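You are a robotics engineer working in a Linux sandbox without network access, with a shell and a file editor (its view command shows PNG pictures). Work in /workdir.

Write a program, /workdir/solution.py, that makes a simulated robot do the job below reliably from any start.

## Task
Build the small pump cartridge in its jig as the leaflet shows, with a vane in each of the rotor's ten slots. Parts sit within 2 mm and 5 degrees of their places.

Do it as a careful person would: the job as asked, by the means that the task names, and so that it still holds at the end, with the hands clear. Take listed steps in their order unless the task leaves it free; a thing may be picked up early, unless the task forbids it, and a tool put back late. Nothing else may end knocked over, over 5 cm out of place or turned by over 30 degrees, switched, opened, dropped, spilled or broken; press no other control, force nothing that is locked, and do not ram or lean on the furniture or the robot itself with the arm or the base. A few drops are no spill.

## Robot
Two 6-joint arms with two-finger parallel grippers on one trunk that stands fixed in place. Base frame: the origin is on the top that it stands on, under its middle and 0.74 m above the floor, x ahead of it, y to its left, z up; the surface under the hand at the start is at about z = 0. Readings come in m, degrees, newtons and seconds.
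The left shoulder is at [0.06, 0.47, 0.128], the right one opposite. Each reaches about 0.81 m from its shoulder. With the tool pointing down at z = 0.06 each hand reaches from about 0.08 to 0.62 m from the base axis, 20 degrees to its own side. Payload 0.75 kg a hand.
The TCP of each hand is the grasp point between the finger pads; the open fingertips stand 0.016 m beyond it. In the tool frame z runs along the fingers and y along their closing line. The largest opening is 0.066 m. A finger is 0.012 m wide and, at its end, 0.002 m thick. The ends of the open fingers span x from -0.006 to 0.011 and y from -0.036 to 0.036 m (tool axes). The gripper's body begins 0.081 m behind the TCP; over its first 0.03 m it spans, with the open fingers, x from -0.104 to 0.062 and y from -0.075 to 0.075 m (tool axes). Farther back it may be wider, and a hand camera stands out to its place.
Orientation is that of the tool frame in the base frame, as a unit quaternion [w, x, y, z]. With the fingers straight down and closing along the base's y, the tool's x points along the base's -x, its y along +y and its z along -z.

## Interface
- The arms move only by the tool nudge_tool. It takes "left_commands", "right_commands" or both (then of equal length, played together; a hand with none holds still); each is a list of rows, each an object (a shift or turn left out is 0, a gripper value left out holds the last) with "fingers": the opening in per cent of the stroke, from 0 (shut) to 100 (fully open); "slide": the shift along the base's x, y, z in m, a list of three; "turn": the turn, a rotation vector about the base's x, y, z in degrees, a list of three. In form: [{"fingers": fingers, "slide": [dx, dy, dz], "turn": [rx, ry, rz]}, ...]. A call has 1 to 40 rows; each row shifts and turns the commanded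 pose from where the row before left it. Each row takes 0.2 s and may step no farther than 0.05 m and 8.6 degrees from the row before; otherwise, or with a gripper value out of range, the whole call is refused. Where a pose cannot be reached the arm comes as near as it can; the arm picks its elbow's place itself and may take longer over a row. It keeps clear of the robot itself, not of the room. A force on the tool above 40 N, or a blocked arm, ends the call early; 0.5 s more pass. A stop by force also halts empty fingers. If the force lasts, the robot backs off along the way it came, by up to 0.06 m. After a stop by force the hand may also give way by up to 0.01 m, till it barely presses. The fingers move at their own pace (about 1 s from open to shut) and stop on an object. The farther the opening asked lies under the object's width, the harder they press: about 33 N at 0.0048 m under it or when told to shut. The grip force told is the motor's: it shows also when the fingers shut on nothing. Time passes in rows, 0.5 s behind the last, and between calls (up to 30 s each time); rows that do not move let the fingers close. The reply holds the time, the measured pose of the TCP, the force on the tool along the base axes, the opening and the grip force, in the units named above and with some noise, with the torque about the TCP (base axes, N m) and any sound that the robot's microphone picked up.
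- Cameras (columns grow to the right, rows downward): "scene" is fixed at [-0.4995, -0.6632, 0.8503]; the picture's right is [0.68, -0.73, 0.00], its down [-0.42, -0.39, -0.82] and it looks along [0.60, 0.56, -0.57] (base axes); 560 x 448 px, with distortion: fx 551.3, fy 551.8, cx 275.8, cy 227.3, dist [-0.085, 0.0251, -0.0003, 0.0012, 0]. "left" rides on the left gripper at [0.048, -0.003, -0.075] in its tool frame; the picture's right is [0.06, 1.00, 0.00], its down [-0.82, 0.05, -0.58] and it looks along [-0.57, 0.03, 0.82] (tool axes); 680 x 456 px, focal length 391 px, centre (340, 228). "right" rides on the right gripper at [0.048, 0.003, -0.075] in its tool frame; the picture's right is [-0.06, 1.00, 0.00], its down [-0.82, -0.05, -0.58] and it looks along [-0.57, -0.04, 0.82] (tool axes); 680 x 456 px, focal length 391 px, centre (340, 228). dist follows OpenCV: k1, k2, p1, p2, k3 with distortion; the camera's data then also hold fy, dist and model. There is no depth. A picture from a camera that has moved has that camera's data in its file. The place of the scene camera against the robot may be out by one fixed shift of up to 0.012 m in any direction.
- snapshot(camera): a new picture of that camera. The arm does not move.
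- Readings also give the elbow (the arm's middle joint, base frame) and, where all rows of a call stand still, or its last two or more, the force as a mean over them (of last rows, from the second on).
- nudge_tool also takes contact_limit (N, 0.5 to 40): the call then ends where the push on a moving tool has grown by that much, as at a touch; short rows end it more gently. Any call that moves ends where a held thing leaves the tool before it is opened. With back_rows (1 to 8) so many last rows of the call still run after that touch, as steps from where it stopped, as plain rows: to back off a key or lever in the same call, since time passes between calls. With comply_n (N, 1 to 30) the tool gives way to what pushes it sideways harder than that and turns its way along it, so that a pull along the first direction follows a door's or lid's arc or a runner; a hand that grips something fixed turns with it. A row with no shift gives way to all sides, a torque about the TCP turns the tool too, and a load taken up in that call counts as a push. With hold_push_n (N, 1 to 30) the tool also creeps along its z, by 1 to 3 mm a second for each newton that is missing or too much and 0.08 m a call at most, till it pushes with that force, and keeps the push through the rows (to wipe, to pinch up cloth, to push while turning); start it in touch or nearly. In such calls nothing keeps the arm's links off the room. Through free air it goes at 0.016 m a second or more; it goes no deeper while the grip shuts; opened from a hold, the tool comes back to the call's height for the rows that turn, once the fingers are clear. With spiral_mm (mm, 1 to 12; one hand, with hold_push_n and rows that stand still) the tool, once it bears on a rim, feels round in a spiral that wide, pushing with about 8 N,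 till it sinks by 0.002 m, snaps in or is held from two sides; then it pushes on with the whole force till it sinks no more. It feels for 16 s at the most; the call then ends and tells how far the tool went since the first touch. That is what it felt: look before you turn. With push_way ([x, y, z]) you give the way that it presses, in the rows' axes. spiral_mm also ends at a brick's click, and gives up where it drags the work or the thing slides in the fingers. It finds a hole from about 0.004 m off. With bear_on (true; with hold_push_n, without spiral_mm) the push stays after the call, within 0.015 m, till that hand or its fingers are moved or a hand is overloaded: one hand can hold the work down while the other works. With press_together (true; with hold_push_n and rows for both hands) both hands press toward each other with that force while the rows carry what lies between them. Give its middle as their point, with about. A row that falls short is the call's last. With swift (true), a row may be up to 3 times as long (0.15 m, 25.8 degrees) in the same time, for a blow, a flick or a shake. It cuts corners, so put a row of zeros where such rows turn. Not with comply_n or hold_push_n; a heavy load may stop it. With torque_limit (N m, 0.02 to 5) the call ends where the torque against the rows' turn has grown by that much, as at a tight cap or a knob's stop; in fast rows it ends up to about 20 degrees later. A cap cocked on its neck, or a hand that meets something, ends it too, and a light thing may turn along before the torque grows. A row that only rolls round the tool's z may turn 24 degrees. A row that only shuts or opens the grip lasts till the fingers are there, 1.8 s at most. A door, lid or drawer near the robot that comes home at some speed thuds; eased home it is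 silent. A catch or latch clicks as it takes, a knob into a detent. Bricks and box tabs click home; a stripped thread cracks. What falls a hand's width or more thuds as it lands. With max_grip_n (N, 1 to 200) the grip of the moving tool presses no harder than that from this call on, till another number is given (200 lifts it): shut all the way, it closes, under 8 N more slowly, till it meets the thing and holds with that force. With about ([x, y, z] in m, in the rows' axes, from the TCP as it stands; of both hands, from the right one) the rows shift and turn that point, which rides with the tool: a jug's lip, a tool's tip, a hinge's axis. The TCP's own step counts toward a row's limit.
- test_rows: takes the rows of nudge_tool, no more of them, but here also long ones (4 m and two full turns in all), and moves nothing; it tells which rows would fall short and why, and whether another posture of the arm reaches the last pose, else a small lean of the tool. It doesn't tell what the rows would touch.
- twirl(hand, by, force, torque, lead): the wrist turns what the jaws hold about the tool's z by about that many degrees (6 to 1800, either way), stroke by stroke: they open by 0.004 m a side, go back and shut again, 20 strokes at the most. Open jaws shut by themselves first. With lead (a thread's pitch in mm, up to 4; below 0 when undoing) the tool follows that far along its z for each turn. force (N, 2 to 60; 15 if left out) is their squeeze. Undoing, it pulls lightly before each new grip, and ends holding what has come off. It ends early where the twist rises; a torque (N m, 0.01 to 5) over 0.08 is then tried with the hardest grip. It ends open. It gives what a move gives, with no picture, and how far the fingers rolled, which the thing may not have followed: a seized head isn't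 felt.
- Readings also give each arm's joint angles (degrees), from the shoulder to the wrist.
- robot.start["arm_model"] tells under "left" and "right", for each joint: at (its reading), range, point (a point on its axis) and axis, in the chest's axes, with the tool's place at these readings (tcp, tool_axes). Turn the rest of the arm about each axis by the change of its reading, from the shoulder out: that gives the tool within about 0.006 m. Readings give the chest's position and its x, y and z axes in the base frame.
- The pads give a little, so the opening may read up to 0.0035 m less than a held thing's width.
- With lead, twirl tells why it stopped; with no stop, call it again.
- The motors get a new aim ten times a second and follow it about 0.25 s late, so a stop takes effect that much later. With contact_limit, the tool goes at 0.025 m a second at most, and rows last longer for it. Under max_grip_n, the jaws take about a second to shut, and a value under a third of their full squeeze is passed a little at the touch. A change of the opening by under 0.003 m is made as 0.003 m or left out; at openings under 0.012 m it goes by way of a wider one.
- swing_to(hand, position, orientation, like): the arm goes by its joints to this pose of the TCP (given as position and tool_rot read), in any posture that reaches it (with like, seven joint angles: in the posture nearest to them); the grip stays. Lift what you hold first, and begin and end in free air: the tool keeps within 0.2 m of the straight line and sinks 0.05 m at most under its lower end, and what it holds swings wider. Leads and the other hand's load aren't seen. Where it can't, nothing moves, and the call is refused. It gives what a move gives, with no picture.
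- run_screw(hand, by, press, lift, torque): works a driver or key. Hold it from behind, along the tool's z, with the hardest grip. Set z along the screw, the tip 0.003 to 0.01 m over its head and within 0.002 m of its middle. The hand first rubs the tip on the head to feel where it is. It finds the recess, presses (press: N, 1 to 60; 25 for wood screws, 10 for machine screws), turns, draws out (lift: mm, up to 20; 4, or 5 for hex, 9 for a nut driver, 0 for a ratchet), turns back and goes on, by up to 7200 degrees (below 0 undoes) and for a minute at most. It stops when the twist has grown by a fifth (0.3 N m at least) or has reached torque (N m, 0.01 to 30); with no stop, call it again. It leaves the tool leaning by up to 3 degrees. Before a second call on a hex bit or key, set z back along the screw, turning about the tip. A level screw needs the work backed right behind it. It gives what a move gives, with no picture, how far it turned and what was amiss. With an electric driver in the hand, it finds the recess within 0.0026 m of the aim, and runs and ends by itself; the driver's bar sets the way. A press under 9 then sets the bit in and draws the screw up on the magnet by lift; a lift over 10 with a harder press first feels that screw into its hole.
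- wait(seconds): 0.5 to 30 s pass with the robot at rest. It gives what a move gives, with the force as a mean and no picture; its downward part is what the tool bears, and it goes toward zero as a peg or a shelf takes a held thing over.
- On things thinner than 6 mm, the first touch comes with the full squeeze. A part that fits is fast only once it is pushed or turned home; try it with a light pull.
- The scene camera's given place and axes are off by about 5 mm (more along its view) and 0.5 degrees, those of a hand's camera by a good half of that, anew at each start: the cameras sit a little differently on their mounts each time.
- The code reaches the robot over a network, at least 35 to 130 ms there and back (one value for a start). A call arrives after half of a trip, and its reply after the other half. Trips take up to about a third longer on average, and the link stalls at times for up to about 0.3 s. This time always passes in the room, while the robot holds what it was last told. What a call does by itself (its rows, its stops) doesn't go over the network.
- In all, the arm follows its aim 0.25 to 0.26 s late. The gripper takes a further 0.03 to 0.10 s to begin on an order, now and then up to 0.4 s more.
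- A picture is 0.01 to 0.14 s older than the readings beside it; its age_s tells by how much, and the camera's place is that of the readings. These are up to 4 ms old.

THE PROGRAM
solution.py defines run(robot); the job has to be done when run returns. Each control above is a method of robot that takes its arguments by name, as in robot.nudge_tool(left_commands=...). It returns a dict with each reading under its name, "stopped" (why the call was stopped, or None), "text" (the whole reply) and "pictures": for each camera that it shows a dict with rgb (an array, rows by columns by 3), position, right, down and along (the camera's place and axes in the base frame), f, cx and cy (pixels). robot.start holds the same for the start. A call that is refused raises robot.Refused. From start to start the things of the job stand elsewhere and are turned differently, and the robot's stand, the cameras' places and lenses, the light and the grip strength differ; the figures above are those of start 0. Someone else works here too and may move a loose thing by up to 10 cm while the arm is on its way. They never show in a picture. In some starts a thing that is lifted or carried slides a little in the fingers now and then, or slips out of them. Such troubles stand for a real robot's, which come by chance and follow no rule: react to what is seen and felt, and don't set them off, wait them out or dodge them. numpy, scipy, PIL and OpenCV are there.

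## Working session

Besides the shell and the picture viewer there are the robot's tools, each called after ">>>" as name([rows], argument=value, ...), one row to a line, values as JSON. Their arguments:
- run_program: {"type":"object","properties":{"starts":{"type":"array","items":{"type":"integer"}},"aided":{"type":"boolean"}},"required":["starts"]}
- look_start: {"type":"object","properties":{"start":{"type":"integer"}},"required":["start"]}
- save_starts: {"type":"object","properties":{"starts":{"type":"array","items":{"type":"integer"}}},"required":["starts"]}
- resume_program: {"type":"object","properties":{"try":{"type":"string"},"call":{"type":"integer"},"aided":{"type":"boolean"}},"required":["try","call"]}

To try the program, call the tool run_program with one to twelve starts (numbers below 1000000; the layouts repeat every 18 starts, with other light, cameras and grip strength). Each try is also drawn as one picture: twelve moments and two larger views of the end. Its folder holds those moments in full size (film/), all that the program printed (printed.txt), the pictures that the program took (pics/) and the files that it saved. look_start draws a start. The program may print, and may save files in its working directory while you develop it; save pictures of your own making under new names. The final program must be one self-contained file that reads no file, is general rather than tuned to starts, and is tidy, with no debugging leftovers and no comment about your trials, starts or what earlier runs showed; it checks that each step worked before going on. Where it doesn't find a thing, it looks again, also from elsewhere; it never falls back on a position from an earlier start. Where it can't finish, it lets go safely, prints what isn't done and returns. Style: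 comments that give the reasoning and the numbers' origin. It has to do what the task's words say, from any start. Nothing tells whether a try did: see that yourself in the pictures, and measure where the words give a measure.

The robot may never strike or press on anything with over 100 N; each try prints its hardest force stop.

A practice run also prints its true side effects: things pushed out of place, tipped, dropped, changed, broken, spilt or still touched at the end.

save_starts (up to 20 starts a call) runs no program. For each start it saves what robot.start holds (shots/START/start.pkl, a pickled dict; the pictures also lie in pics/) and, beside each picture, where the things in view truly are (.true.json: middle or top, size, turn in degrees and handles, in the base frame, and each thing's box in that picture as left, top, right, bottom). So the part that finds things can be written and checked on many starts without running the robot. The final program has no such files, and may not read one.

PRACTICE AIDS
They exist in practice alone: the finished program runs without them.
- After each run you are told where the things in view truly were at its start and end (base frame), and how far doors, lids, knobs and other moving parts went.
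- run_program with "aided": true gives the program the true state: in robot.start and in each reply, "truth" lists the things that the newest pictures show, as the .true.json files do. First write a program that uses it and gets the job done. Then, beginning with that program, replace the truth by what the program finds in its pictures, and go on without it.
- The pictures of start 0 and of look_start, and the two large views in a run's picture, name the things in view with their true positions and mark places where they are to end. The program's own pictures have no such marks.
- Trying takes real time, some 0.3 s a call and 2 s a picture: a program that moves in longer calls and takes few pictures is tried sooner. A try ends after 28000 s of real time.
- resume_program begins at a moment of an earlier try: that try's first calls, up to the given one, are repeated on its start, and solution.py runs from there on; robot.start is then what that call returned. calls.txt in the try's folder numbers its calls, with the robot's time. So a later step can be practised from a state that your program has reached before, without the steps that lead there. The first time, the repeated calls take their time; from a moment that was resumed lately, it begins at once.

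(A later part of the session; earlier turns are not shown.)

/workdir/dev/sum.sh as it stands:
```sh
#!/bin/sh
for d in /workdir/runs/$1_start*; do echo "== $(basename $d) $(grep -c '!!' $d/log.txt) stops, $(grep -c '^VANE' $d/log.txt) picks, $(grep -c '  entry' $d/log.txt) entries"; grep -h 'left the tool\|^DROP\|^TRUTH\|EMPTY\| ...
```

```bash
cd /workdir && sh dev/sum.sh 056 | grep -v 'STATION\|TRIM\|SQUARE'
```

```text
== 056_start0 0 stops, 11 picks, 16 entries
 1 EMPTY 10
 1 DROP vane (267.2 -0.6 158.4) jig (276.8 46.7 3.6)
 1 The vanes: it slipped out of the fingers.
 1 TRUTH [([256.0, -35.0, 1.0], -77.0, 90, 3)]
 1 STRAY? 0 (261.1 -37.4 3.6 y12.9 t0.0) 0.80097973129086
 1 FOUND (0, '(261.1 -37.4 3.6 y12.9 t0.0)') views 52 54 cpu 1
 1 EMPTY 7
 1 EMPTY 1
 1 STRAY? 0 (260.4 -37.4 4.5 y12.7 t0.0) 0.7805695475063926
 1 FOUND (0, '(260.4 -37.4 4.5 y12.7 t0.0)') views 83 85 cpu 1
 1 RESCUE right True (260.4 -37.4 4.5 y-167.3 t0.0) 479.2977663590948 9 -90 6.921602219287891
 1 CLEAR right (340.0 -120.0 4.5 y-45.0 t0.0) 8.627849762281947 5.035820214334844
 1 TRUTH [([336.0, -118.0, 1.0], -136.0, 90, 3)]
 1 STRAY? 0 (340.9 -121.7 4.5 y133.8 t0.0) 0.8267069416678171
 1 FOUND (0, '(340.9 -121.7 4.5 y133.8 t0.0)') views 88 90 cpu 1
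 1 RESCUE right True (340.9 -121.7 4.5 y-46.2 t0.0) 5.506759045853389 9 -90 11.581602219287891
 1 TRUTH [([195.0, -55.0, 41.0], -162.0, 1, 34)]
 1 EMPTY 0
 1 The pump cartridge is built.
 1 DONE time 1261.4 81.850068796
== 056_start12 7 stops, 11 picks, 17 entries
 1 EMPTY 10
 1 DROP vane (279.5 -8.4 156.4) jig (265.5 149.3 1.0)
 1 The vanes: it slipped out of the fingers.
 1 TRUTH [([321.0, -58.0, 1.0], 177.0, 90, 3)]
 1 STRAY? 0 (317.1 -57.9 1.0 y86.6 t0.0) 0.8220750697269879
 1 FOUND (0, '(317.1 -57.9 1.0 y86.6 t0.0)') views 54 56 cpu 1
 1 EMPTY 5
 1 EMPTY 1
 1 STRAY? 0 (317.1 -58.5 0.6 y86.7 t0.1) 0.6412057716320817
 1 FOUND (0, '(317.1 -58.5 0.6 y86.7 t0.0)') views 81 83 cpu 1
 1 RESCUE right True (317.1 -58.5 0.6 y86.7 t0.0) 66.26231744957943 5 90 5.695161015527058
 1 CLEAR right (300.0 -200.0 0.7 y45.0 t0.0) 9.085931566580326 2.215643568112708
 1 TRUTH [([303.0, -200.0, 1.0], 135.0, 90, 3)]
 1 STRAY? 0 (299.0 -200.4 0.7 y44.9 t0.0) 0.8266932063283572
 1 FOUND (0, '(299.0 -200.4 0.7 y44.9 t0.0)') views 86 88 cpu 1
 1 RESCUE right True (299.0 -200.4 0.7 y44.9 t0.0) 5.854138796163721 8 -90 11.13106975843997
 1 The vanes: the right arm does not get there.
 1 TRUTH [([340.0, -215.0, 1.0], -91.0, 90, 3)]
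 1 STRAY? 0 (336.8 -215.2 0.6 y178.7 t0.0) 0.7039527926934263
 1 FOUND (0, '(336.8 -215.2 0.6 y178.7 t0.0)') views 94 96 cpu 1
 1 RESCUE right True (336.8 -215.2 0.6 y-1.3 t0.0) 6.2114771449890185 5 90 5.3440877791529156
 1 TRUTH [([223.0, -152.0, 41.0], -31.0, 1, 34)]
 1 EMPTY 1
 1 EMPTY 0
 1 The pump cartridge is built.
 1 DONE time 1249.8 82.353255994
== 056_start13 4 stops, 10 picks, 14 entries
 1 EMPTY 10
 1 DROP vane (274.7 17.7 140.0) jig (270.6 46.2 2.6)
 1 The vanes: it slipped out of the fingers.
 1 TRUTH [([291.0, -86.0, 1.0], -125.0, 90, 3)]
 1 STRAY? 0 (290.0 -90.2 2.6 y145.4 t0.0) 0.8349143659321085
 1 FOUND (0, '(290.0 -90.2 2.6 y145.4 t0.0)') views 61 63 cpu 1
 1 EMPTY 4
 1 EMPTY 1
 1 STRAY? 0 (288.9 -89.6 3.7 y144.5 t0.0) 0.5344300499362413
 1 STRAY? 0 (290.2 -90.1 3.7 y145.5 t0.0) 0.7193086537291473
 1 FOUND (0, '(290.2 -90.1 3.7 y145.5 t0.0)') views 83 86 cpu 2
 1 RESCUE right True (290.2 -90.1 3.7 y145.5 t0.0) 67.81285330481698 6 90 3.1429481145708844
 1 CLEAR right (180.0 -280.0 3.7 y135.0 t0.0) 13.263873852197301 1.4007315863840721
 1 TRUTH [([184.0, -276.0, 1.0], -136.0, 90, 3)]
 1 STRAY? 0 (181.2 -279.0 3.7 y135.8 t0.0) 0.6964013420506452
 1 FOUND (0, '(181.2 -279.0 3.7 y135.8 t0.0)') views 89 91 cpu 1
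 1 RESCUE right True (181.2 -279.0 3.7 y135.8 t0.0) 6.318649663179347 7 -90 5.132016215551492
 1 TRUTH [([175.0, -215.0, 1.0], -136.0, 90, 3)]
 1 The vanes: it is no longer where it was.
 1 STRAY? 0 (389.2 -331.4 3.7 y159.6 t0.0) 0.4716945951341767
 1 FOUND None views 96 98 cpu 13
 1 EMPTY 1
 1 STRAY? 0 (388.7 -328.7 2.7 y166.9 t0.0) 0.43147119941257855
 1 STRAY? 3 (380.3 -314.5 2.6 y-8.1 t0.6) 0.14605059883354857
 1 STRAY? 0 (172.2 -219.9 2.6 y134.9 t0.0) 0.7449520836600433
 1 FOUND (0, '(172.2 -219.9 2.6 y134.9 t0.0)') views 104 110 cpu 16
 1 RESCUE right True (172.2 -219.9 2.6 y134.9 t0.0) 65.68639639408515 0 90 6.407603125682057
 1 CLEAR right (140.0 -280.0 2.7 y-0.0 t0.0) 8.551707672358829 2.427844474912883
 1 TRUTH [([143.0, -276.0, 1.0], -91.0, 90, 3)]
 1 STRAY? 0 (141.5 -279.5 2.6 y-0.4 t0.0) 0.7418618592630924
 1 FOUND (0, '(141.5 -279.5 2.6 y-0.4 t0.0)') views 113 115 cpu 1
 1 RESCUE right True (141.5 -279.5 2.6 y179.6 t0.0) 2.030721046043932 0 90 10.373898946561287
 1 TRUTH [([243.0, -238.0, 41.0], 179.0, 178, 34)]
 1 TRUTH [([243.0, -240.0, 42.0], 179.0, 178, 35)]
 1 TRUTH [([242.0, -238.0, 40.0], 179.0, 179, 34)]
 1 TRUTH [([245.0, -237.0, 41.0], 179.0, 179, 34)]
 1 TRUTH [([244.0, -238.0, 38.0], 179.0, 179, 34)]
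 1 TRUTH [([243.0, -238.0, 42.0], 179.0, 178, 35)]
 1 TRUTH [([244.0, -239.0, 40.0], 179.0, 178, 34)]
 1 The vanes: it does not go in.
 1 TRUTH [([203.0, -235.0, 5.0], -128.0, 90, 10)]
 1 STRAY? 0 (199.9 -240.7 2.7 y-2.7 t0.0) 0.3360525837983682
 1 STRAY? 1 (202.5 -246.2 2.6 y162.9 t0.9) 0.4186729233905962
 1 FOUND None views 132 135 cpu 15
 1 EMPTY 1
 1 STRAY? 0 (199.9 -241.7 3.3 y-15.6 t0.0) 0.3459073018153961
 1 STRAY? 1 (199.4 -242.2 3.2 y-177.9 t0.2) 0.37329329694392316
 1 STRAY? 0 (201.4 -239.9 3.3 y175.2 t0.0) 0.2950413585846562
 1 STRAY? 0 (200.6 -242.8 3.3 y172.5 t0.0) 0.37449697083644373
 1 STRAY? 0 (388.8 -329.9 3.3 y163.0 t0.0) 0.39575604575750584
 1 STRAY? 0 (379.5 -305.2 3.3 y84.1 t0.0) 0.3623203228719134
 1 STRAY? 0 (199.8 -240.6 3.3 y177.3 t0.0) 0.36950276409438615
 1 STRAY? 0 (217.0 -218.9 3.3 y90.4 t0.0) 0.28058978906250626
 1 STRAY? 1 (201.8 -235.6 3.3 y172.0 t0.5) 0.2665001800681883
 1 STRAY? 0 (200.9 -240.4 3.3 y166.3 t0.0) 0.3391426546867767
 1 STRAY? 0 (287.5 33.3 69.3 y112.1 t0.0) 0.21914261308691443
 1 STRAY? 1 (201.1 -238.5 3.3 y169.9 t4.9) 0.44703832905448676
 1 STRAY? 3 (199.1 -242.4 3.2 y78.1 t0.5) 0.3736171336326916
 1 STRAY? 0 (199.8 -241.1 3.3 y175.5 t0.0) 0.34522664144933196
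 1 STRAY? 0 (201.2 -241.5 3.3 y170.2 t0.0) 0.2904834559029082
 1 STRAY? 1 (202.1 -235.5 3.2 y166.6 t0.2) 0.45210797522033513
 1 STRAY? 0 (200.8 -241.3 3.3 y-10.0 t0.0) 0.4369120921855791
 1 STRAY? 0 (261.3 71.4 69.3 y173.9 t0.0) 0.23897323145479143
 1 STRAY? 1 (296.9 35.0 69.3 y70.2 t3.9) 0.23350037971561147
 1 STRAY? 0 (240.5 -3.3 17.3 y85.0 t0.0) 0.23569467373115052
 1 STRAY? 0 (407.4 -156.5 3.3 y85.3 t0.0) 0.43444086924941655
 1 STRAY? 1 (419.3 1.1 3.2 y83.9 t5.1) 0.3485283447293099
 1 STRAY? 1 (413.9 -47.2 3.1 y85.0 t8.3) 0.31096318216220925
 1 STRAY? 0 (199.3 -243.1 3.3 y172.0 t0.0) 0.5003757430423258
 1 STRAY? 0 (258.8 51.5 69.3 y147.5 t0.0) 0.3563574831030337
 1 STRAY? 1 (257.2 42.6 69.3 y1.3 t6.5) 0.34650016676733003
 1 STRAY? 0 (201.0 -235.4 3.3 y178.0 t0.0) 0.3094086851463833
 1 STRAY? 0 (199.7 -240.9 3.3 y177.0 t0.0) 0.3294789350070669
 1 STRAY? 1 (203.3 -245.5 3.2 y163.9 t1.8) 0.3293958674360637
 1 STRAY? 1 (202.7 -245.3 3.2 y163.9 t2.1) 0.38807865283845644
 1 STRAY? 0 (437.5 -276.5 3.3 y82.7 t0.0) 0.24817320071963692
 1 STRAY? 0 (396.5 -329.2 3.3 y167.9 t0.0) 0.41876450639109236
 1 STRAY? 0 (404.4 -331.0 3.3 y170.0 t0.0) 0.40720642171441923
 1 STRAY? 0 (201.4 -242.6 3.3 y172.3 t0.0) 0.4024890713507956
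 1 STRAY? 0 (278.2 71.2 67.0 y43.0 t0.0) 0.3287039257016339
 1 STRAY? 0 (430.2 287.7 1.0 y146.0 t0.0) 0.3644591645677486
 1 STRAY? 0 (290.2 108.5 15.0 y-10.9 t0.0) 0.2166520060322614
 1 STRAY? 0 (433.0 86.9 1.0 y179.0 t0.0) 0.4726793485855375
 1 STRAY? 0 (311.1 98.3 15.0 y83.0 t0.0) 0.2316508777790247
 1 STRAY? 0 (430.4 286.9 1.0 y145.7 t0.0) 0.3306679786028846
 1 STRAY? 0 (445.0 309.9 1.0 y158.3 t0.0) 0.06835798122060753
 1 STRAY? 3 (422.7 284.1 1.0 y-120.4 t2.8) 0.283073907687019
 1 STRAY? 0 (226.9 98.5 15.0 y90.6 t0.0) 0.32021282136522594
 1 STRAY? 1 (56.8 371.7 1.0 y-0.2 t2.4) 0.28322115976940115
 1 STRAY? 0 (469.1 352.3 1.0 y148.3 t0.0) 0.29212046817151366
 1 STRAY? 0 (485.1 340.8 1.0 y115.8 t0.0) 0.17567831337109963
 1 FOUND None views 141 232 cpu 496
 1 Not done: the vanes, the cover, setting the plate square, as 1 of the slots could not be filled.
 1 DONE time 2605.2 605.914171727
== 056_start15 9 stops, 10 picks, 24 entries
 1 EMPTY 10
 1 DROP vane (358.5 -71.6 89.0) jig (279.3 42.9 1.2)
 1 The vanes: it slipped out of the fingers.
 1 TRUTH [([317.0, -50.0, 1.0], 111.0, 90, 3)]
 1 STRAY? 0 (324.0 -56.2 1.2 y20.4 t0.0) 0.6669238227178339
 1 FOUND (0, '(324.0 -56.2 1.2 y20.4 t0.0)') views 55 57 cpu 1
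 1 EMPTY 6
 1 EMPTY 1
 1 STRAY? 0 (323.7 -56.1 1.9 y20.5 t0.0) 0.5635300586476372
 1 FOUND (0, '(323.7 -56.1 1.9 y20.5 t0.0)') views 83 85 cpu 1
 1 RESCUE right True (323.7 -56.1 1.9 y20.5 t0.0) 117.7238536849006 0 90 11.236270753449006
 1 DRAG right (323.7 -56.1 1.9 y20.5 t0.0) [-15.56  15.56   0.  ] 2.0 0
 1 STRAY? 0 (322.9 -56.3 1.9 y20.9 t0.0) 0.6430732552086397
 1 FOUND (0, '(322.9 -56.3 1.9 y20.9 t0.0)') views 86 88 cpu 1
 1 RESCUE right True (322.9 -56.3 1.9 y20.9 t0.0) 117.43461773435438 1 90 2.8440536887086276
 1 DRAG right (322.9 -56.3 1.9 y-159.1 t0.0) [-15.56 -15.56   0.  ] 2.0 0
 1 STRAY? 0 (323.2 -56.4 1.9 y20.9 t0.0) 0.6634306763639489
 1 FOUND (0, '(323.2 -56.4 1.9 y20.9 t0.0)') views 89 91 cpu 1
 1 RESCUE right True (323.2 -56.4 1.9 y20.9 t0.0) 117.76499677350326 0 90 2.9184632012264897
 1 DRAG right (323.2 -56.4 1.9 y-159.1 t0.0) [-15.56 -15.56   0.  ] 2.0 0
 1 STRAY? 0 (324.2 -56.3 1.9 y21.0 t0.0) 0.7329699423093772
 1 FOUND (0, '(324.2 -56.3 1.9 y21.0 t0.0)') views 92 94 cpu 1
 1 RESCUE right True (324.2 -56.3 1.9 y21.0 t0.0) 118.18601209348863 0 90 2.9504632012264898
 1 DRAG right (324.2 -56.3 1.9 y-159.0 t0.0) [-15.56 -15.56   0.  ] 2.0 0
 1 STRAY? 0 (324.9 -55.4 1.9 y20.6 t0.0) 0.6618741678272578
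 1 FOUND (0, '(324.9 -55.4 1.9 y20.6 t0.0)') views 95 97 cpu 1
 1 RESCUE right True (324.9 -55.4 1.9 y20.6 t0.0) 123.63230060018878 0 90 2.9264632012264897
 1 DRAG right (324.9 -55.4 1.9 y-159.4 t0.0) [-15.56 -15.56   0.  ] 2.0 0
 1 TRUTH [([319.0, -48.0, 1.0], 111.0, 90, 3)]
 1 STRAY? 0 (325.8 -54.9 1.9 y20.4 t0.0) 0.6749277221599923
 1 FOUND (0, '(325.8 -54.9 1.9 y20.4 t0.0)') views 98 100 cpu 1
 1 RESCUE right True (325.8 -54.9 1.9 y20.4 t0.0) 127.07859587881222 0 90 2.93046320122649
 1 DRAG right (325.8 -54.9 1.9 y-159.6 t0.0) [-15.56 -15.56   0.  ] 2.0 0
 1 STRAY? 0 (325.7 -55.2 1.9 y20.6 t0.0) 0.6878936044409036
 1 FOUND (0, '(325.7 -55.2 1.9 y20.6 t0.0)') views 101 103 cpu 1
 1 The vanes: it cannot be got hold of.
 1 STRAY? 0 (325.8 -54.9 1.9 y20.2 t0.0) 0.6758489974112492
 1 FOUND (0, '(325.8 -54.9 1.9 y20.2 t0.0)') views 107 109 cpu 1
 1 RESCUE right True (325.8 -54.9 1.9 y20.2 t0.0) 128.29658335218895 0 90 4.1772872756506345
 1 DRAG right (325.8 -54.9 1.9 y-159.8 t0.0) [-15.56 -15.56   0.  ] 2.0 0
 1 TRUTH [([330.0, -26.0, 1.0], 111.0, 90, 3)]
 1 STRAY? 0 (336.7 -33.2 1.9 y20.6 t0.0) 0.7326793414695084
 1 FOUND (0, '(336.7 -33.2 1.9 y20.6 t0.0)') views 110 112 cpu 1
 1 RESCUE right True (336.7 -33.2 1.9 y20.6 t0.0) 412.3991955510843 1 90 2.971705588616593
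 1 CLEAR right (220.0 -120.0 2.0 y45.0 t0.0) 9.95037203025921 2.2895334309247235
 1 TRUTH [([217.0, -107.0, 1.0], -45.0, 90, 3)]
 1 STRAY? 0 (223.6 -111.5 2.0 y44.0 t0.0) 0.7106406402241183
 1 FOUND (0, '(223.6 -111.5 2.0 y44.0 t0.0)') views 115 117 cpu 1
 1 RESCUE right True (223.6 -111.5 2.0 y-136.0 t0.0) 12.434954573237786 0 90 9.20102010756214
 1 TRUTH [([361.0, -190.0, 45.0], -160.0, 177, 34)]
 1 TRUTH [([361.0, -191.0, 42.0], -159.0, 177, 34)]
 1 TRUTH [([359.0, -192.0, 42.0], -159.0, 177, 34)]
 1 TRUTH [([361.0, -190.0, 43.0], -160.0, 177, 34)]
 1 TRUTH [([360.0, -192.0, 41.0], -160.0, 177, 34)]
 1 TRUTH [([361.0, -191.0, 43.0], -160.0, 178, 34)]
 1 The vanes: it does not go in.
 1 TRUTH [([318.0, -205.0, 5.0], -160.0, 90, 10)]
 1 STRAY? 0 (320.7 -208.0 2.0 y19.6 t0.0) 0.38291700340480167
 1 STRAY? 1 (322.4 -211.9 1.9 y20.1 t2.0) 0.5514691685513816
 1 FOUND (1, '(322.4 -211.9 1.9 y20.1 t0.0)') views 134 137 cpu 15
 1 RESCUE right False (322.4 -211.9 1.9 y20.1 t0.0) 6.7951585893300335 0 90 8.328206653366738
 1 DRAG right (322.4 -211.9 1.9 y20.1 t0.0) [ 0. 22.  0.] 9.0 0
 1 TRUTH [([311.0, -180.0, 1.0], 110.0, 90, 3)]
 1 STRAY? 0 (315.5 -187.0 1.9 y20.6 t0.0) 0.7107829374613639
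 1 FOUND (0, '(315.5 -187.0 1.9 y20.6 t0.0)') views 138 140 cpu 1
 1 RESCUE right True (315.5 -187.0 1.9 y20.6 t0.0) 4.098251109907974 0 90 14.67220665336674
 1 TRUTH [([359.0, -191.0, 42.0], -160.0, 1, 34)]
 1 TRUTH [([359.0, -191.0, 40.0], -160.0, 1, 34)]
 1 TRUTH [([359.0, -191.0, 42.0], -160.0, 1, 34)]
 1 The vanes: it does not go in.
 1 TRUTH [([335.0, -198.0, 15.0], 20.0, 133, 30)]
 1 FOUND None views 159 160 cpu 15
 1 EMPTY 1
 1 STRAY? 0 (460.9 -257.7 2.1 y88.0 t0.0) 0.16156876187808214
 1 STRAY? 0 (488.2 -278.8 2.1 y176.3 t0.0) 0.30530797640932905
 1 STRAY? 1 (459.5 -175.5 2.1 y87.9 t2.8) 0.31227901688701076
 1 STRAY? 0 (308.3 -11.4 16.1 y113.4 t0.0) 0.2548710067569128
 1 STRAY? 0 (460.8 -266.6 2.1 y81.2 t0.0) 0.40623633724370234
 1 STRAY? 0 (337.4 -190.6 2.1 y109.2 t0.0) 0.2982927054788008
 1 STRAY? 0 (313.0 -13.1 16.1 y10.7 t0.0) 0.23010448190587968
 1 STRAY? 0 (336.3 -189.6 2.1 y96.7 t0.0) 0.20885950020854024
 1 STRAY? 0 (261.8 27.0 68.1 y55.7 t0.0) 0.14002196030960115
 1 STRAY? 0 (274.1 14.6 68.1 y86.4 t0.0) 0.2988424939042841
 1 STRAY? 0 (270.1 15.0 68.1 y82.6 t0.0) 0.3566010316795271
 1 STRAY? 0 (254.6 29.9 68.1 y22.2 t0.0) 0.2685620790426111
 1 STRAY? 0 (293.4 17.9 68.1 y121.6 t0.0) 0.31541874330357034
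 1 STRAY? 0 (273.8 19.0 68.1 y82.2 t0.0) 0.20473294430291442
 1 STRAY? 0 (243.8 -1.7 16.1 y46.3 t0.0) 0.24433570660118445
 1 STRAY? 0 (321.6 36.5 68.1 y58.3 t0.0) 0.25214913643652226
 1 STRAY? 0 (302.2 15.3 68.1 y41.1 t0.0) 0.2704289200401565
 1 STRAY? 0 (342.4 -213.3 2.1 y155.7 t0.0) 0.14973333821131035
 1 STRAY? 0 (225.9 0.5 2.1 y85.7 t0.0) 0.18472016028954627
 1 STRAY? 0 (477.1 -107.5 2.1 y83.0 t0.0) 0.3721722002835808
 1 STRAY? 0 (261.8 7.3 68.1 y175.9 t0.0) 0.21933136874303774
 1 STRAY? 0 (470.8 -278.6 2.1 y177.3 t0.0) 0.4691723149119939
 1 STRAY? 0 (510.9 -162.7 2.1 y114.4 t0.0) 0.1182350075740865
 1 STRAY? 0 (471.2 -279.1 2.1 y-2.4 t0.0) 0.4951122313085617
 1 STRAY? 0 (472.9 -223.7 2.1 y0.6 t0.0) 0.15110266969934524
 1 STRAY? 1 (81.2 -366.0 2.1 y-1.1 t1.0) 0.32367099383637266
 1 STRAY? 1 (83.3 -365.8 2.1 y-0.7 t0.1) 0.31579797072734106
 1 STRAY? 0 (224.5 78.8 15.1 y88.8 t0.0) 0.31522793483591705
 1 STRAY? 0 (418.3 328.0 1.2 y110.4 t0.0) 0.3557537918795826
 1 STRAY? 0 (477.2 139.6 1.2 y-179.9 t0.0) 0.4800763958608402
 1 STRAY? 0 (377.5 290.2 1.1 y103.1 t0.0) 0.4115366617477196
 1 STRAY? 0 (427.2 325.3 1.1 y72.8 t0.0) 0.2968749874567209
 1 STRAY? 0 (461.9 305.7 1.1 y102.6 t0.0) 0.37315608316950083
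 1 STRAY? 0 (378.1 284.7 1.1 y101.5 t0.0) 0.4278441954840354
 1 STRAY? 3 (451.7 303.1 1.2 y-171.8 t1.8) 0.180961712969847
 1 STRAY? 3 (454.5 309.0 1.1 y14.9 t1.0) 0.2705844596001331
 1 FOUND None views 166 263 cpu 780
 1 Not done: the vanes, the cover, setting the plate square, as 1 of the slots could not be filled.
 1 DONE time 3129.3 886.1605193
== 056_start2 1 stops, 10 picks, 10 entries
 1 The ring: it is no longer where it was.
 1 EMPTY 10
 1 DROP vane (333.9 -46.6 165.7) jig (276.0 153.5 0.8)
 1 The vanes: it slipped out of the fingers.
 1 TRUTH [([329.0, -50.0, 33.0], 0.0, 0, 34)]
 1 STRAY? 0 (406.9 -48.1 0.8 y162.0 t0.0) 0.23414354827273004
 1 STRAY? 0 (392.8 -33.1 0.8 y66.6 t0.0) 0.2409239707334048
 1 STRAY? 4 (405.8 -44.0 0.8 y84.4 t4.5) 0.6456927693121363
 1 FOUND (4, '(405.8 -44.0 0.8 y84.4 t0.0)') views 58 62 cpu 20
 1 EMPTY 4
 1 The vanes: the block is no longer where it was.
 1 STRAY? 0 (402.2 -50.7 0.4 y163.1 t0.0) 0.367313071419018
 1 STRAY? 0 (476.5 -23.0 0.4 y-2.1 t0.0) 0.18556275667720915
 1 STRAY? 0 (221.1 118.5 14.4 y90.2 t0.0) 0.2886380467392865
 1 STRAY? 0 (241.5 153.1 66.4 y86.4 t0.0) 0.16561466190707572
 1 STRAY? 2 (322.7 -78.2 14.6 y1.9 t1.7) 0.44040964504951724
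 1 FOUND None views 77 83 cpu 18
 1 EMPTY 4
 1 The vanes: one of them is out of reach.
 1 TRUTH [([330.0, -63.0, 28.0], 2.0, 48, 25)]
 1 STRAY? 0 (250.9 148.4 68.3 y16.6 t0.0) 0.28512147807698596
 1 STRAY? 2 (273.4 194.4 16.3 y179.1 t0.4) 0.0
 1 FOUND None views 94 97 cpu 17
 1 EMPTY 3
 1 The vanes: the fingers shut to 8.8 mm instead of 2.8 mm.
 1 TRUTH [([330.0, -66.0, 28.0], -2.0, 47, 25)]
 1 STRAY? 0 (328.4 -71.0 16.9 y97.6 t0.0) 0.5073362084165123
 1 STRAY? 0 (422.6 -62.1 1.1 y174.9 t0.0) 0.4794091370281885
 1 STRAY? 0 (300.0 87.4 15.1 y-0.2 t0.0) 0.3360923411277708
 1 STRAY? 3 (422.0 -62.0 1.2 y82.2 t4.2) 0.6667946401504062
 1 FOUND (3, '(422.0 -62.0 1.2 y82.2 t0.0)') views 111 116 cpu 16
 1 EMPTY 2
 1 The vanes: one of them is out of reach.
 1 STRAY? 0 (327.9 -68.6 17.0 y97.7 t0.0) 0.5037425681838964
 1 FOUND None views 125 127 cpu 18
 1 EMPTY 2
 1 The vanes: one of them is out of reach.
 1 STRAY? 0 (327.3 -68.4 16.9 y96.4 t0.0) 0.47445927378364117
 1 FOUND None views 136 138 cpu 19
 1 EMPTY 2
 1 The vanes: one of them is out of reach.
 1 STRAY? 0 (310.8 84.3 15.0 y93.4 t0.0) 0.13454733953176423
 1 STRAY? 0 (328.3 -65.1 16.9 y99.8 t0.0) 0.2974503156594036
 1 FOUND None views 147 150 cpu 22
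 1 EMPTY 2
 1 The vanes: one of them is out of reach.
 1 STRAY? 0 (310.7 84.2 14.9 y92.7 t0.0) 0.1112794255843072
 1 STRAY? 0 (328.0 -64.8 16.8 y99.2 t0.0) 0.30179239458113805
 1 FOUND None views 159 162 cpu 20
 1 EMPTY 2
 1 The vanes: one of them is out of reach.
 1 STRAY? 0 (310.6 84.2 14.9 y92.7 t0.0) 0.14445996286238266
 1 STRAY? 0 (328.0 -65.4 17.0 y99.4 t0.0) 0.2747744486920119
 1 FOUND None views 171 174 cpu 22
 1 EMPTY 2
 1 The vanes: one of them is out of reach.
 1 STRAY? 0 (310.7 84.1 15.0 y94.2 t0.0) 0.12158094392603497
 1 STRAY? 0 (328.2 -65.2 16.6 y100.3 t0.0) 0.27821834035204135
 1 FOUND None views 183 186 cpu 30
 1 EMPTY 2
 1 The vanes: one of them is out of reach.
 1 STRAY? 0 (310.5 84.1 14.9 y93.5 t0.0) 0.13239915770218624
 1 STRAY? 0 (328.0 -65.2 17.0 y99.9 t0.0) 0.2595115520951639
 1 FOUND None views 195 198 cpu 35
 1 EMPTY 2
 1 The vanes: one of them is out of reach.
 1 Not done: the vanes, the cover, setting the plate square, as 2 of the slots could not be filled.
 1 DONE time 2037.5 440.197025666
== 056_start5 4 stops, 11 picks, 20 entries
 1 EMPTY 10
 1 DROP vane (258.8 106.8 147.1) jig (265.9 147.8 1.2)
 1 The vanes: it slipped out of the fingers.
 1 TRUTH [([172.0, 100.0, 5.0], -23.0, 90, 10)]
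 1 FOUND None views 60 61 cpu 18
 1 EMPTY 3
 1 EMPTY 1
 1 STRAY? 1 (185.1 95.8 0.6 y166.8 t1.1) 0.22066622534570302
 1 STRAY? 0 (307.1 97.0 15.2 y97.6 t0.0) 0.1607812688087591
 1 STRAY? 0 (302.6 92.3 15.2 y-19.7 t0.0) 0.1504550999473157
 1 STRAY? 1 (168.2 98.6 1.2 y156.3 t1.2) 0.6184938675090185
 1 FOUND (1, '(168.2 98.6 1.2 y156.3 t0.0)') views 80 93 cpu 68
 1 RESCUE right False (168.2 98.6 1.2 y156.3 t0.0) 736.3934908176296 9 -90 9.23946283378253
 1 DRAG right (168.2 98.6 1.2 y156.3 t0.0) [ 0. 22.  0.] 9.0 0
 1 TRUTH [([175.0, 107.0, 1.0], 68.0, 90, 3)]
 1 STRAY? 0 (181.2 109.4 0.7 y157.7 t0.0) 0.7611038272718085
 1 FOUND (0, '(181.2 109.4 0.7 y157.7 t0.0)') views 94 96 cpu 1
 1 RESCUE right True (181.2 109.4 0.7 y157.7 t0.0) 912.3514115216262 0 -90 8.088424532891745
 1 CLEAR left (300.0 40.0 0.7 y-45.0 t0.0) 21.321127630662772 3.155068726916945
 1 TRUTH [([293.0, 36.0, 1.0], 45.0, 90, 3)]
 1 STRAY? 0 (299.2 40.0 0.6 y135.1 t0.1) 0.7626921425416903
 1 FOUND (0, '(299.2 40.0 0.6 y135.1 t0.0)') views 99 101 cpu 1
 1 RESCUE right True (299.2 40.0 0.6 y135.1 t0.0) 14.25852105727886 0 -90 8.088424532891745
 1 TRUTH [([308.0, -37.0, 1.0], 45.0, 90, 3)]
 1 The vanes: it is no longer where it was.
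 1 STRAY? 0 (303.0 -38.0 1.2 y135.0 t0.0) 0.6665507639224003
 1 FOUND (0, '(303.0 -38.0 1.2 y135.0 t0.0)') views 107 109 cpu 1
 1 RESCUE right True (303.0 -38.0 1.2 y135.0 t0.0) 15.763274296655965 9 -90 13.946016901069298
 1 TRUTH [([238.0, -20.0, 40.0], -158.0, 1, 34)]
 1 TRUTH [([240.0, -21.0, 38.0], -158.0, 2, 34)]
 1 EMPTY 1
 1 EMPTY 0
 1 The pump cartridge is built.
 1 DONE time 1580.8 164.727164865
== 056_start7 3 stops, 11 picks, 23 entries
 1 The ring: the fingers shut to 0.0 mm instead of 12.9 mm.
 1 EMPTY 10
 1 DROP vane (268.7 115.8 155.7) jig (270.5 149.9 -0.5)
 1 The vanes: it slipped out of the fingers.
 1 TRUTH [([257.0, 63.0, 1.0], 155.0, 90, 3)]
 1 STRAY? 0 (245.1 60.6 1.6 y64.6 t0.0) 0.7254910034662921
 1 FOUND (0, '(245.1 60.6 1.6 y64.6 t0.0)') views 63 65 cpu 1
 1 EMPTY 3
 1 EMPTY 1
 1 STRAY? 0 (257.8 61.6 -0.0 y64.8 t0.0) 0.684447496144023
 1 FOUND (0, '(257.8 61.6 -0.0 y64.8 t0.0)') views 87 89 cpu 1
 1 RESCUE left True (257.8 61.6 -0.0 y-115.2 t0.0) 829.1006249574449 5 90 10.8599994010942
 1 CLEAR left (300.0 280.0 -0.0 y-45.0 t0.0) 11.794065209481294 4.580000664660319
 1 TRUTH [([313.0, 281.0, 1.0], -134.0, 90, 3)]
 1 STRAY? 0 (300.7 279.8 1.4 y137.0 t0.0) 0.7377888616536077
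 1 FOUND (0, '(300.7 279.8 1.4 y137.0 t0.0)') views 92 94 cpu 1
 1 RESCUE left True (300.7 279.8 1.4 y-43.0 t0.0) 5.940678944348559 0 90 31.676880974332953
 1 The vanes: stopped in row 9 (left hand): the force on the tool passed its limit at 40 N (the readings are from after the stop); the commanded pose is 
 1 STRAY? 0 (300.8 279.6 1.3 y135.5 t0.0) 0.8332880564226348
 1 FOUND (0, '(300.8 279.6 1.3 y135.5 t0.0)') views 99 101 cpu 1
 1 RESCUE left True (300.8 279.6 1.3 y-44.5 t0.0) 4.6435071593141934 5 90 13.307984744287715
 1 The vanes: stopped in row 9 (left hand): the force on the tool passed its limit at 40 N (the readings are from after the stop); the commanded pose is 
 1 STRAY? 0 (301.2 279.6 1.4 y135.6 t0.0) 0.7871934553945911
 1 FOUND (0, '(301.2 279.6 1.4 y135.6 t0.0)') views 106 108 cpu 1
 1 RESCUE left True (301.2 279.6 1.4 y-44.4 t0.0) 4.293876008647161 5 90 13.62370899355854
 1 The vanes: stopped in row 9 (left hand): the force on the tool passed its limit at 40 N (the readings are from after the stop); the commanded pose is 
 1 STRAY? 0 (300.7 279.8 1.4 y135.7 t0.0) 0.8433079976223313
 1 FOUND (0, '(300.7 279.8 1.4 y135.7 t0.0)') views 113 115 cpu 1
 1 RESCUE left True (300.7 279.8 1.4 y-44.3 t0.0) 4.641995487806777 5 90 13.89156690889525
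 1 TRUTH [([130.0, -30.0, 42.0], -22.0, 2, 34)]
 1 EMPTY 1
 1 EMPTY 0
 1 The pump cartridge is built.
 1 DONE time 1526.3 93.678270402
== 056_start9 23 stops, 11 picks, 23 entries
 1 EMPTY 10
 1 DROP vane (292.7 -91.5 152.7) jig (266.6 152.1 -0.3)
 1 The vanes: it slipped out of the fingers.
 1 TRUTH [([251.0, -113.0, 17.0], 105.0, 90, 3)]
 1 STRAY? 0 (249.4 -109.8 15.6 y-164.2 t0.0) 0.7261425862385282
 1 FOUND (0, '(249.4 -109.8 15.6 y-164.2 t0.0)') views 53 55 cpu 1
 1 EMPTY 7
 1 TRUTH [([248.0, -111.0, 17.0], 106.0, 90, 3)]
 1 TRUTH [([223.0, -68.0, 43.0], 22.0, 0, 34), ([248.0, -110.0, 17.0], 105.0, 90, 3)]
 1 EMPTY 2
 1 EMPTY 1
 1 STRAY? 0 (246.9 -108.1 16.3 y-163.4 t0.0) 0.7069316486380421
 1 FOUND (0, '(246.9 -108.1 16.3 y-163.4 t0.0)') views 91 93 cpu 1
 1 RESCUE right True (246.9 -108.1 16.3 y-163.4 t0.0) 65.72259677669689 9 -90 6.830617163888468
 1 CLEAR right (300.0 -240.0 -0.6 y45.0 t0.0) 9.922098073958031 0.9712047876117648
 1 TRUTH [([301.0, -242.0, 1.0], 136.0, 90, 3)]
 1 STRAY? 0 (301.2 -238.0 -0.6 y45.2 t0.0) 0.6883548675351248
 1 FOUND (0, '(301.2 -238.0 -0.6 y45.2 t0.0)') views 96 98 cpu 1
 1 RESCUE right True (301.2 -238.0 -0.6 y45.2 t0.0) 5.364759044077839 1 -90 7.125564918115824
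 1 The vanes: stopped in row 8 (right hand): the force on the tool passed its limit at 40 N (the readings are from after the stop); the commanded pose is
 1 STRAY? 0 (301.2 -237.6 -0.6 y45.2 t0.1) 0.7718874151995943
 1 FOUND (0, '(301.2 -237.6 -0.6 y45.2 t0.0)') views 102 104 cpu 1
 1 RESCUE right True (301.2 -237.6 -0.6 y45.2 t0.0) 5.448050042078797 1 -90 12.636271763874344
 1 The vanes: stopped in row 10 (right hand): the force on the tool passed its limit at 40 N (the readings are from after the stop); the commanded pose i
 1 STRAY? 0 (301.0 -237.7 -0.6 y45.3 t0.1) 0.809957277766356
 1 FOUND (0, '(301.0 -237.7 -0.6 y45.3 t0.0)') views 108 110 cpu 1
 1 RESCUE right True (301.0 -237.7 -0.6 y45.3 t0.0) 5.434578411973503 1 -90 12.651736343983616
 1 The vanes: stopped in row 9 (right hand): the force on the tool passed its limit at 40 N (the readings are from after the stop); the commanded pose is
 1 STRAY? 0 (300.8 -237.5 -0.6 y45.2 t0.1) 0.739992235939195
 1 FOUND (0, '(300.8 -237.5 -0.6 y45.2 t0.0)') views 114 116 cpu 1
 1 RESCUE right True (300.8 -237.5 -0.6 y45.2 t0.0) 5.4200552099352635 1 -90 12.647541582053446
 1 The vanes: stopped in row 9 (right hand): the force on the tool passed its limit at 40 N (the readings are from after the stop); the commanded pose is
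 1 STRAY? 0 (303.2 -238.5 -0.6 y45.3 t0.1) 0.8345274569323005
 1 FOUND (0, '(303.2 -238.5 -0.6 y45.3 t0.0)') views 121 123 cpu 1
 1 RESCUE right True (303.2 -238.5 -0.6 y45.3 t0.0) 3.2576890210144014 5 -90 6.04961604501605
 1 TRUTH [([290.0, -130.0, 41.0], 21.0, 1, 34)]
 1 EMPTY 1
 1 EMPTY 0
 1 The pump cartridge is built.
 1 DONE time 1626.5 103.142063159
```

```bash
cd /workdir && grep -n 'RESCUE right True (141.5' -A 75 runs/056_start13/log.txt | cut -c1-170
```

```text
704:RESCUE right True (141.5 -279.5 2.6 y179.6 t0.0) 2.030721046043932 0 90 10.373898946561287
705- v116 find vane (141.5 -279.0 2.6 y179.7 t0.1) sc 0.75 n125
706-  entry [-0.02  0.12  1.72 -0.2  -0.11 -0.3 ]
707- v117 find vane (141.3 -279.3 2.3 y179.3 t0.0) sc 0.66 n122
708-touched [0.16 1.18 0.05 0.69 0.26 0.11] [ 2.4 -1.7 10.9]
709-TRUTH [([243.0, -238.0, 41.0], 179.0, 178, 34)]
710- v118 fit vane (241.5 -241.2 27.4 y89.8 t0.8) sc 0.39 n48
711-held 0 [ 0.01 -0.28 -0.    0.47  0.01  0.03]
712- v118 find block (258.5 -180.2 1.2 y0.3 t0.1) sc 0.65 n52
713- v119 fit vane (243.0 -240.5 26.7 y89.8 t0.6) sc 0.49 n47
714-held 0 [ 0.   -0.28 -0.    0.45  0.01  0.03]
715- v119 find block (258.6 -180.2 1.8 y0.2 t0.2) sc 0.64 n48
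716- v120 fit vane (241.6 -242.1 26.6 y89.7 t0.8) sc 0.42 n47
717-held -2.5 [ 0.   -0.28 -0.    0.45  0.01  0.02]
718- v120 find block (258.7 -180.2 1.6 y0.2 t0.2) sc 0.60 n49
719- v121 fit vane (241.7 -240.4 28.2 y90.1 t1.2) sc 0.54 n47
720-held 2.5 [-0.   -0.27 -0.    0.47  0.01  0.02]
721- v121 find block (258.6 -180.5 1.3 y0.4 t0.3) sc 0.66 n50
722-TRUTH [([243.0, -240.0, 42.0], 179.0, 178, 35)]
723- v122 fit vane (241.7 -243.7 28.2 y89.3 t1.0) sc 0.46 n47
724-held 0 [ 0.   -0.28 -0.    0.46  0.01  0.02]
725- v122 find block (258.7 -180.3 1.5 y-0.0 t0.2) sc 0.55 n45
726-TRUTH [([242.0, -238.0, 40.0], 179.0, 179, 34)]
727- v123 fit vane (241.1 -241.0 26.1 y89.8 t0.7) sc 0.54 n47
728-held -5.5 [-0.   -0.28 -0.    0.44  0.01  0.01]
729- v123 find block (258.7 -180.3 1.1 y0.3 t0.2) sc 0.67 n51
730-TRUTH [([245.0, -237.0, 41.0], 179.0, 179, 34)]
731- v124 fit vane (243.6 -239.8 27.7 y89.8 t0.5) sc 0.47 n47
732-held 5.5 [ 0.   -0.27 -0.    0.43  0.01  0.03]
733- v124 find block (258.6 -180.4 0.9 y0.3 t0.3) sc 0.67 n45
734-TRUTH [([244.0, -238.0, 38.0], 179.0, 179, 34)]
735- v125 fit vane (242.2 -241.3 24.8 y89.8 t0.7) sc 0.49 n47
736-held -2.5 [ 0.   -0.26 -0.    0.41  0.01  0.03]
737- v125 find block (258.7 -180.5 1.0 y0.3 t0.2) sc 0.68 n49
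738-TRUTH [([243.0, -238.0, 42.0], 179.0, 178, 35)]
739- v126 fit vane (241.4 -241.4 28.0 y89.8 t1.0) sc 0.39 n47
740-held 2.5 [ 0.01 -0.27 -0.    0.45  0.01  0.03]
741- v126 find block (258.6 -180.3 1.4 y0.2 t0.2) sc 0.58 n51
742-TRUTH [([244.0, -239.0, 40.0], 179.0, 178, 34)]
743- v127 fit vane (242.0 -242.1 26.6 y90.2 t1.6) sc 0.41 n47
744-held -8.5 [ 0.   -0.26 -0.    0.42  0.01  0.04]
745- v127 find block (258.6 -180.4 1.7 y0.2 t0.2) sc 0.62 n50
746- v128 fit vane (241.5 -241.3 27.5 y89.9 t0.9) sc 0.45 n47
747-held 8.5 [ 0.01 -0.25 -0.    0.43  0.01  0.03]
748- v128 find block (258.7 -180.4 1.2 y0.3 t0.1) sc 0.66 n52
749-The vanes: it does not go in.
750-  sink 20.0 20.0 (241.7 -225.5 63.9) [ 0.7  0.5 -4.7]
751-  sink 19.0 13.0 (242.7 -224.2 62.9) [ 0.3 -0.6 -0.1]
752-  sink 18.8 12.0 (242.9 -223.9 62.7) [-1.3 -1.5  0.6]
753-TRUTH [([203.0, -235.0, 5.0], -128.0, 90, 10)]
754- v129 find block (259.4 -180.1 0.2 y-0.1 t0.3) sc 0.74 n250
755- v130 find block (259.1 -181.2 -0.3 y-0.2 t0.3) sc 0.72 n240
756- v130 fit vane (240.3 -241.2 3.3 y0.2 t0.3) sc 0.21 n76
757- v130 fit vane (240.1 -241.2 3.4 y0.0 t3.7) sc 0.17 n79
758- v130 fit vane (240.5 -241.5 3.3 y-0.1 t4.4) sc 0.42 n69
759- v130 fit vane (240.5 -211.2 3.5 y0.0 t0.3) sc 0.15 n81
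760- v130 fit vane (240.5 -211.1 3.5 y-0.1 t3.7) sc 0.14 n81
761- v130 fit vane (240.6 -211.2 3.5 y0.2 t4.3) sc 0.17 n81
762- v130 fit vane (240.4 -181.2 3.6 y-0.1 t0.3) sc 0.11 n89
763- v130 fit vane (240.2 -181.2 3.6 y-0.1 t3.7) sc 0.09 n94
764- v130 fit vane (240.4 -181.2 3.6 y-0.0 t4.3) sc 0.13 n81
765- v130 fit vane (240.3 -151.2 3.8 y-0.1 t0.3) sc 0.15 n94
766- v130 fit vane (240.3 -151.2 3.8 y-0.1 t3.7) sc 0.15 n94
767- v130 fit vane (240.4 -151.2 3.8 y-0.0 t4.3) sc 0.16 n94
768- v130 fit vane (240.4 -121.1 3.9 y-0.2 t0.3) sc 0.06 n94
769- v130 fit vane (240.3 -121.1 3.9 y-0.2 t3.7) sc -0.00 n92
770- v130 fit vane (240.7 -123.0 3.5 y-0.1 t4.9) sc 0.16 n90
771- v130 fit vane (277.2 -241.0 3.5 y-0.5 t0.4) sc 0.12 n80
772- v130 fit vane (277.5 -241.1 3.5 y-0.6 t3.8) sc 0.14 n80
773- v130 fit vane (277.1 -241.6 3.4 y0.4 t4.5) sc 0.18 n80
774- v130 fit vane (277.5 -211.2 3.6 y-0.6 t0.4) sc 0.13 n80
775- v130 fit vane (277.7 -211.3 3.6 y-0.5 t3.7) sc 0.14 n80
776- v130 fit vane (277.2 -211.1 3.6 y-0.7 t4.3) sc 0.15 n80
777- v130 fit vane (277.7 -181.2 3.8 y-0.4 t0.4) sc 0.14 n80
778- v130 fit vane (277.8 -181.2 3.8 y-0.4 t3.7) sc 0.12 n80
779- v130 fit vane (277.5 -181.2 3.8 y-0.5 t4.3) sc 0.14 n80
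```

```bash
cd /workdir && cat dev/show.py; grep -n 'RESCUE right True (223.6' -A 60 runs/056_start15/log.txt | cut -c1-170
```

```text
"""show.py cols scale [box] run:n,n,n run:n ... (n with r suffix: raw)"""
from lib import *
cols=int(sys.argv[1]);sc=float(sys.argv[2]);ims=[];box=(0,0,680,456)
for a in sys.argv[3:]:
    if ':' not in a: box=tuple(map(int,a.split(',')));continue
    run,ns=a.split(':')
    for n in ns.split(','):
        raw=n.endswith('r');n=int(n.rstrip('r'));v=view(run,n);F=[] if raw else fits(run,n)
        im=overlay(v,[f[3] if len(f)>3 else f[:2] for f in F],sc,box);cv2.putText(im,str(n),(4,16),0,.55,(255,0,255),2);ims.append(im)
mont(ims,cols,'/workdir/pics/m1.png')
655:RESCUE right True (223.6 -111.5 2.0 y-136.0 t0.0) 12.434954573237786 0 90 9.20102010756214
656- v118 find vane (225.2 -111.4 1.9 y-134.6 t0.0) sc 0.68 n134
657-  entry [-0.49  0.4  -0.22  0.13  0.04 -0.06]
658- v119 find vane (224.5 -111.1 1.6 y-135.3 t0.0) sc 0.56 n122
659-touched [0.03 0.2  0.02 0.23 0.08 0.6 ] [ 0.   3.3 16. ]
660- !! t1391.3 right row 4 (row 4: joint 5 at its end (1 is at the shoulder); short by 0.007 m and 0.0 degrees) {} (239.8 -97.1 123.6)
661-TRUTH [([361.0, -190.0, 45.0], -160.0, 177, 34)]
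662- v120 fit vane (364.1 -197.3 30.5 y109.2 t0.5) sc 0.43 n51
663-held 0 [-0.01 -0.03  0.    0.01 -0.01 -0.08]
664- v120 find block (361.7 -133.5 1.6 y18.4 t0.0) sc 0.57 n48
665-TRUTH [([361.0, -191.0, 42.0], -159.0, 177, 34)]
666- v121 fit vane (364.8 -198.0 27.4 y109.5 t0.3) sc 0.44 n51
667-held 0 [-0.01 -0.08  0.    0.08 -0.01 -0.08]
668- v121 find block (361.0 -134.4 0.9 y19.6 t0.2) sc 0.60 n49
669- v122 fit vane (362.9 -198.3 28.7 y108.8 t0.6) sc 0.41 n51
670-held -2.5 [-0.01 -0.05  0.    0.06 -0.01 -0.08]
671- v122 find block (361.2 -133.6 1.5 y18.6 t0.5) sc 0.61 n51
672-TRUTH [([359.0, -192.0, 42.0], -159.0, 177, 34)]
673- v123 fit vane (362.7 -198.9 27.2 y109.5 t0.6) sc 0.42 n51
674-held 2.5 [-0.01 -0.07  0.    0.05 -0.01 -0.08]
675- v123 find block (361.3 -134.4 0.6 y19.3 t0.1) sc 0.59 n51
676-TRUTH [([361.0, -190.0, 43.0], -160.0, 177, 34)]
677- v124 fit vane (364.2 -197.1 28.2 y109.0 t0.3) sc 0.43 n51
678-held 0 [-0.01 -0.08  0.   -0.   -0.01 -0.06]
679- v124 find block (361.3 -133.5 1.5 y18.5 t0.3) sc 0.60 n49
680- v125 fit vane (364.0 -197.6 27.0 y109.1 t0.3) sc 0.43 n51
681-held -5.5 [-0.01 -0.05  0.    0.06 -0.01 -0.03]
682- v125 find block (360.6 -133.9 1.6 y19.2 t0.3) sc 0.54 n50
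683-TRUTH [([360.0, -192.0, 41.0], -160.0, 177, 34)]
684- v126 fit vane (363.8 -198.6 26.3 y109.0 t0.3) sc 0.41 n51
685-held 5.5 [-0.01 -0.06  0.    0.05 -0.01 -0.07]
686- v126 find block (360.7 -134.2 0.9 y19.6 t0.1) sc 0.60 n50
687- v127 fit vane (362.6 -198.7 27.4 y108.9 t0.5) sc 0.41 n51
688-held -2.5 [-0.01 -0.06  0.    0.05 -0.01 -0.06]
689- v127 find block (361.5 -134.3 0.6 y19.0 t0.3) sc 0.58 n50
690- v128 fit vane (362.3 -199.4 25.8 y109.3 t0.6) sc 0.40 n51
691-held 2.5 [-0.01 -0.1   0.    0.01 -0.01 -0.06]
692- v128 find block (361.3 -133.9 1.4 y18.9 t0.1) sc 0.56 n52
693- v129 fit vane (363.1 -199.8 27.5 y109.0 t0.9) sc 0.42 n51
694-held -8.5 [-0.01 -0.08  0.    0.07 -0.01 -0.07]
695- v129 find block (361.7 -133.8 1.3 y18.3 t0.2) sc 0.63 n50
696-TRUTH [([361.0, -191.0, 43.0], -160.0, 178, 34)]
697- v130 fit vane (364.6 -197.7 28.6 y109.1 t0.1) sc 0.41 n51
698-held 8.5 [-0.01 -0.08  0.    0.08 -0.01 -0.08]
699- v130 find block (361.8 -133.5 1.3 y18.4 t0.3) sc 0.58 n48
700-The vanes: it does not go in.
701-  sink 20.0 20.0 (358.7 -183.7 63.1) [-0.4  0.8 -5.4]
702-  sink 19.8 13.0 (359.8 -182.3 62.9) [ 1.7  3.3 -0.4]
703-TRUTH [([318.0, -205.0, 5.0], -160.0, 90, 10)]
704- v131 find block (361.1 -135.3 1.6 y19.3 t0.1) sc 0.75 n257
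705- v132 find block (361.2 -134.4 1.6 y19.2 t0.4) sc 0.72 n265
706- v132 fit vane (362.7 -197.2 6.0 y19.3 t0.5) sc 0.13 n59
707- v132 fit vane (363.2 -197.3 6.0 y19.2 t4.4) sc 0.13 n66
708- v132 fit vane (363.2 -197.9 5.9 y19.2 t3.8) sc 0.22 n40
709- v132 fit vane (353.1 -169.1 5.7 y19.0 t0.4) sc 0.12 n80
710- v132 fit vane (353.0 -169.0 5.7 y19.1 t4.4) sc 0.11 n80
711- v132 fit vane (352.7 -169.0 5.7 y19.1 t3.6) sc 0.11 n80
712- v132 fit vane (343.1 -140.7 5.5 y19.0 t0.5) sc 0.11 n80
713- v132 fit vane (343.1 -140.7 5.5 y19.1 t4.4) sc 0.12 n80
714- v132 fit vane (342.9 -140.7 5.5 y19.0 t3.6) sc 0.12 n80
715- v132 fit vane (333.2 -112.4 5.3 y19.1 t0.5) sc 0.10 n80
```

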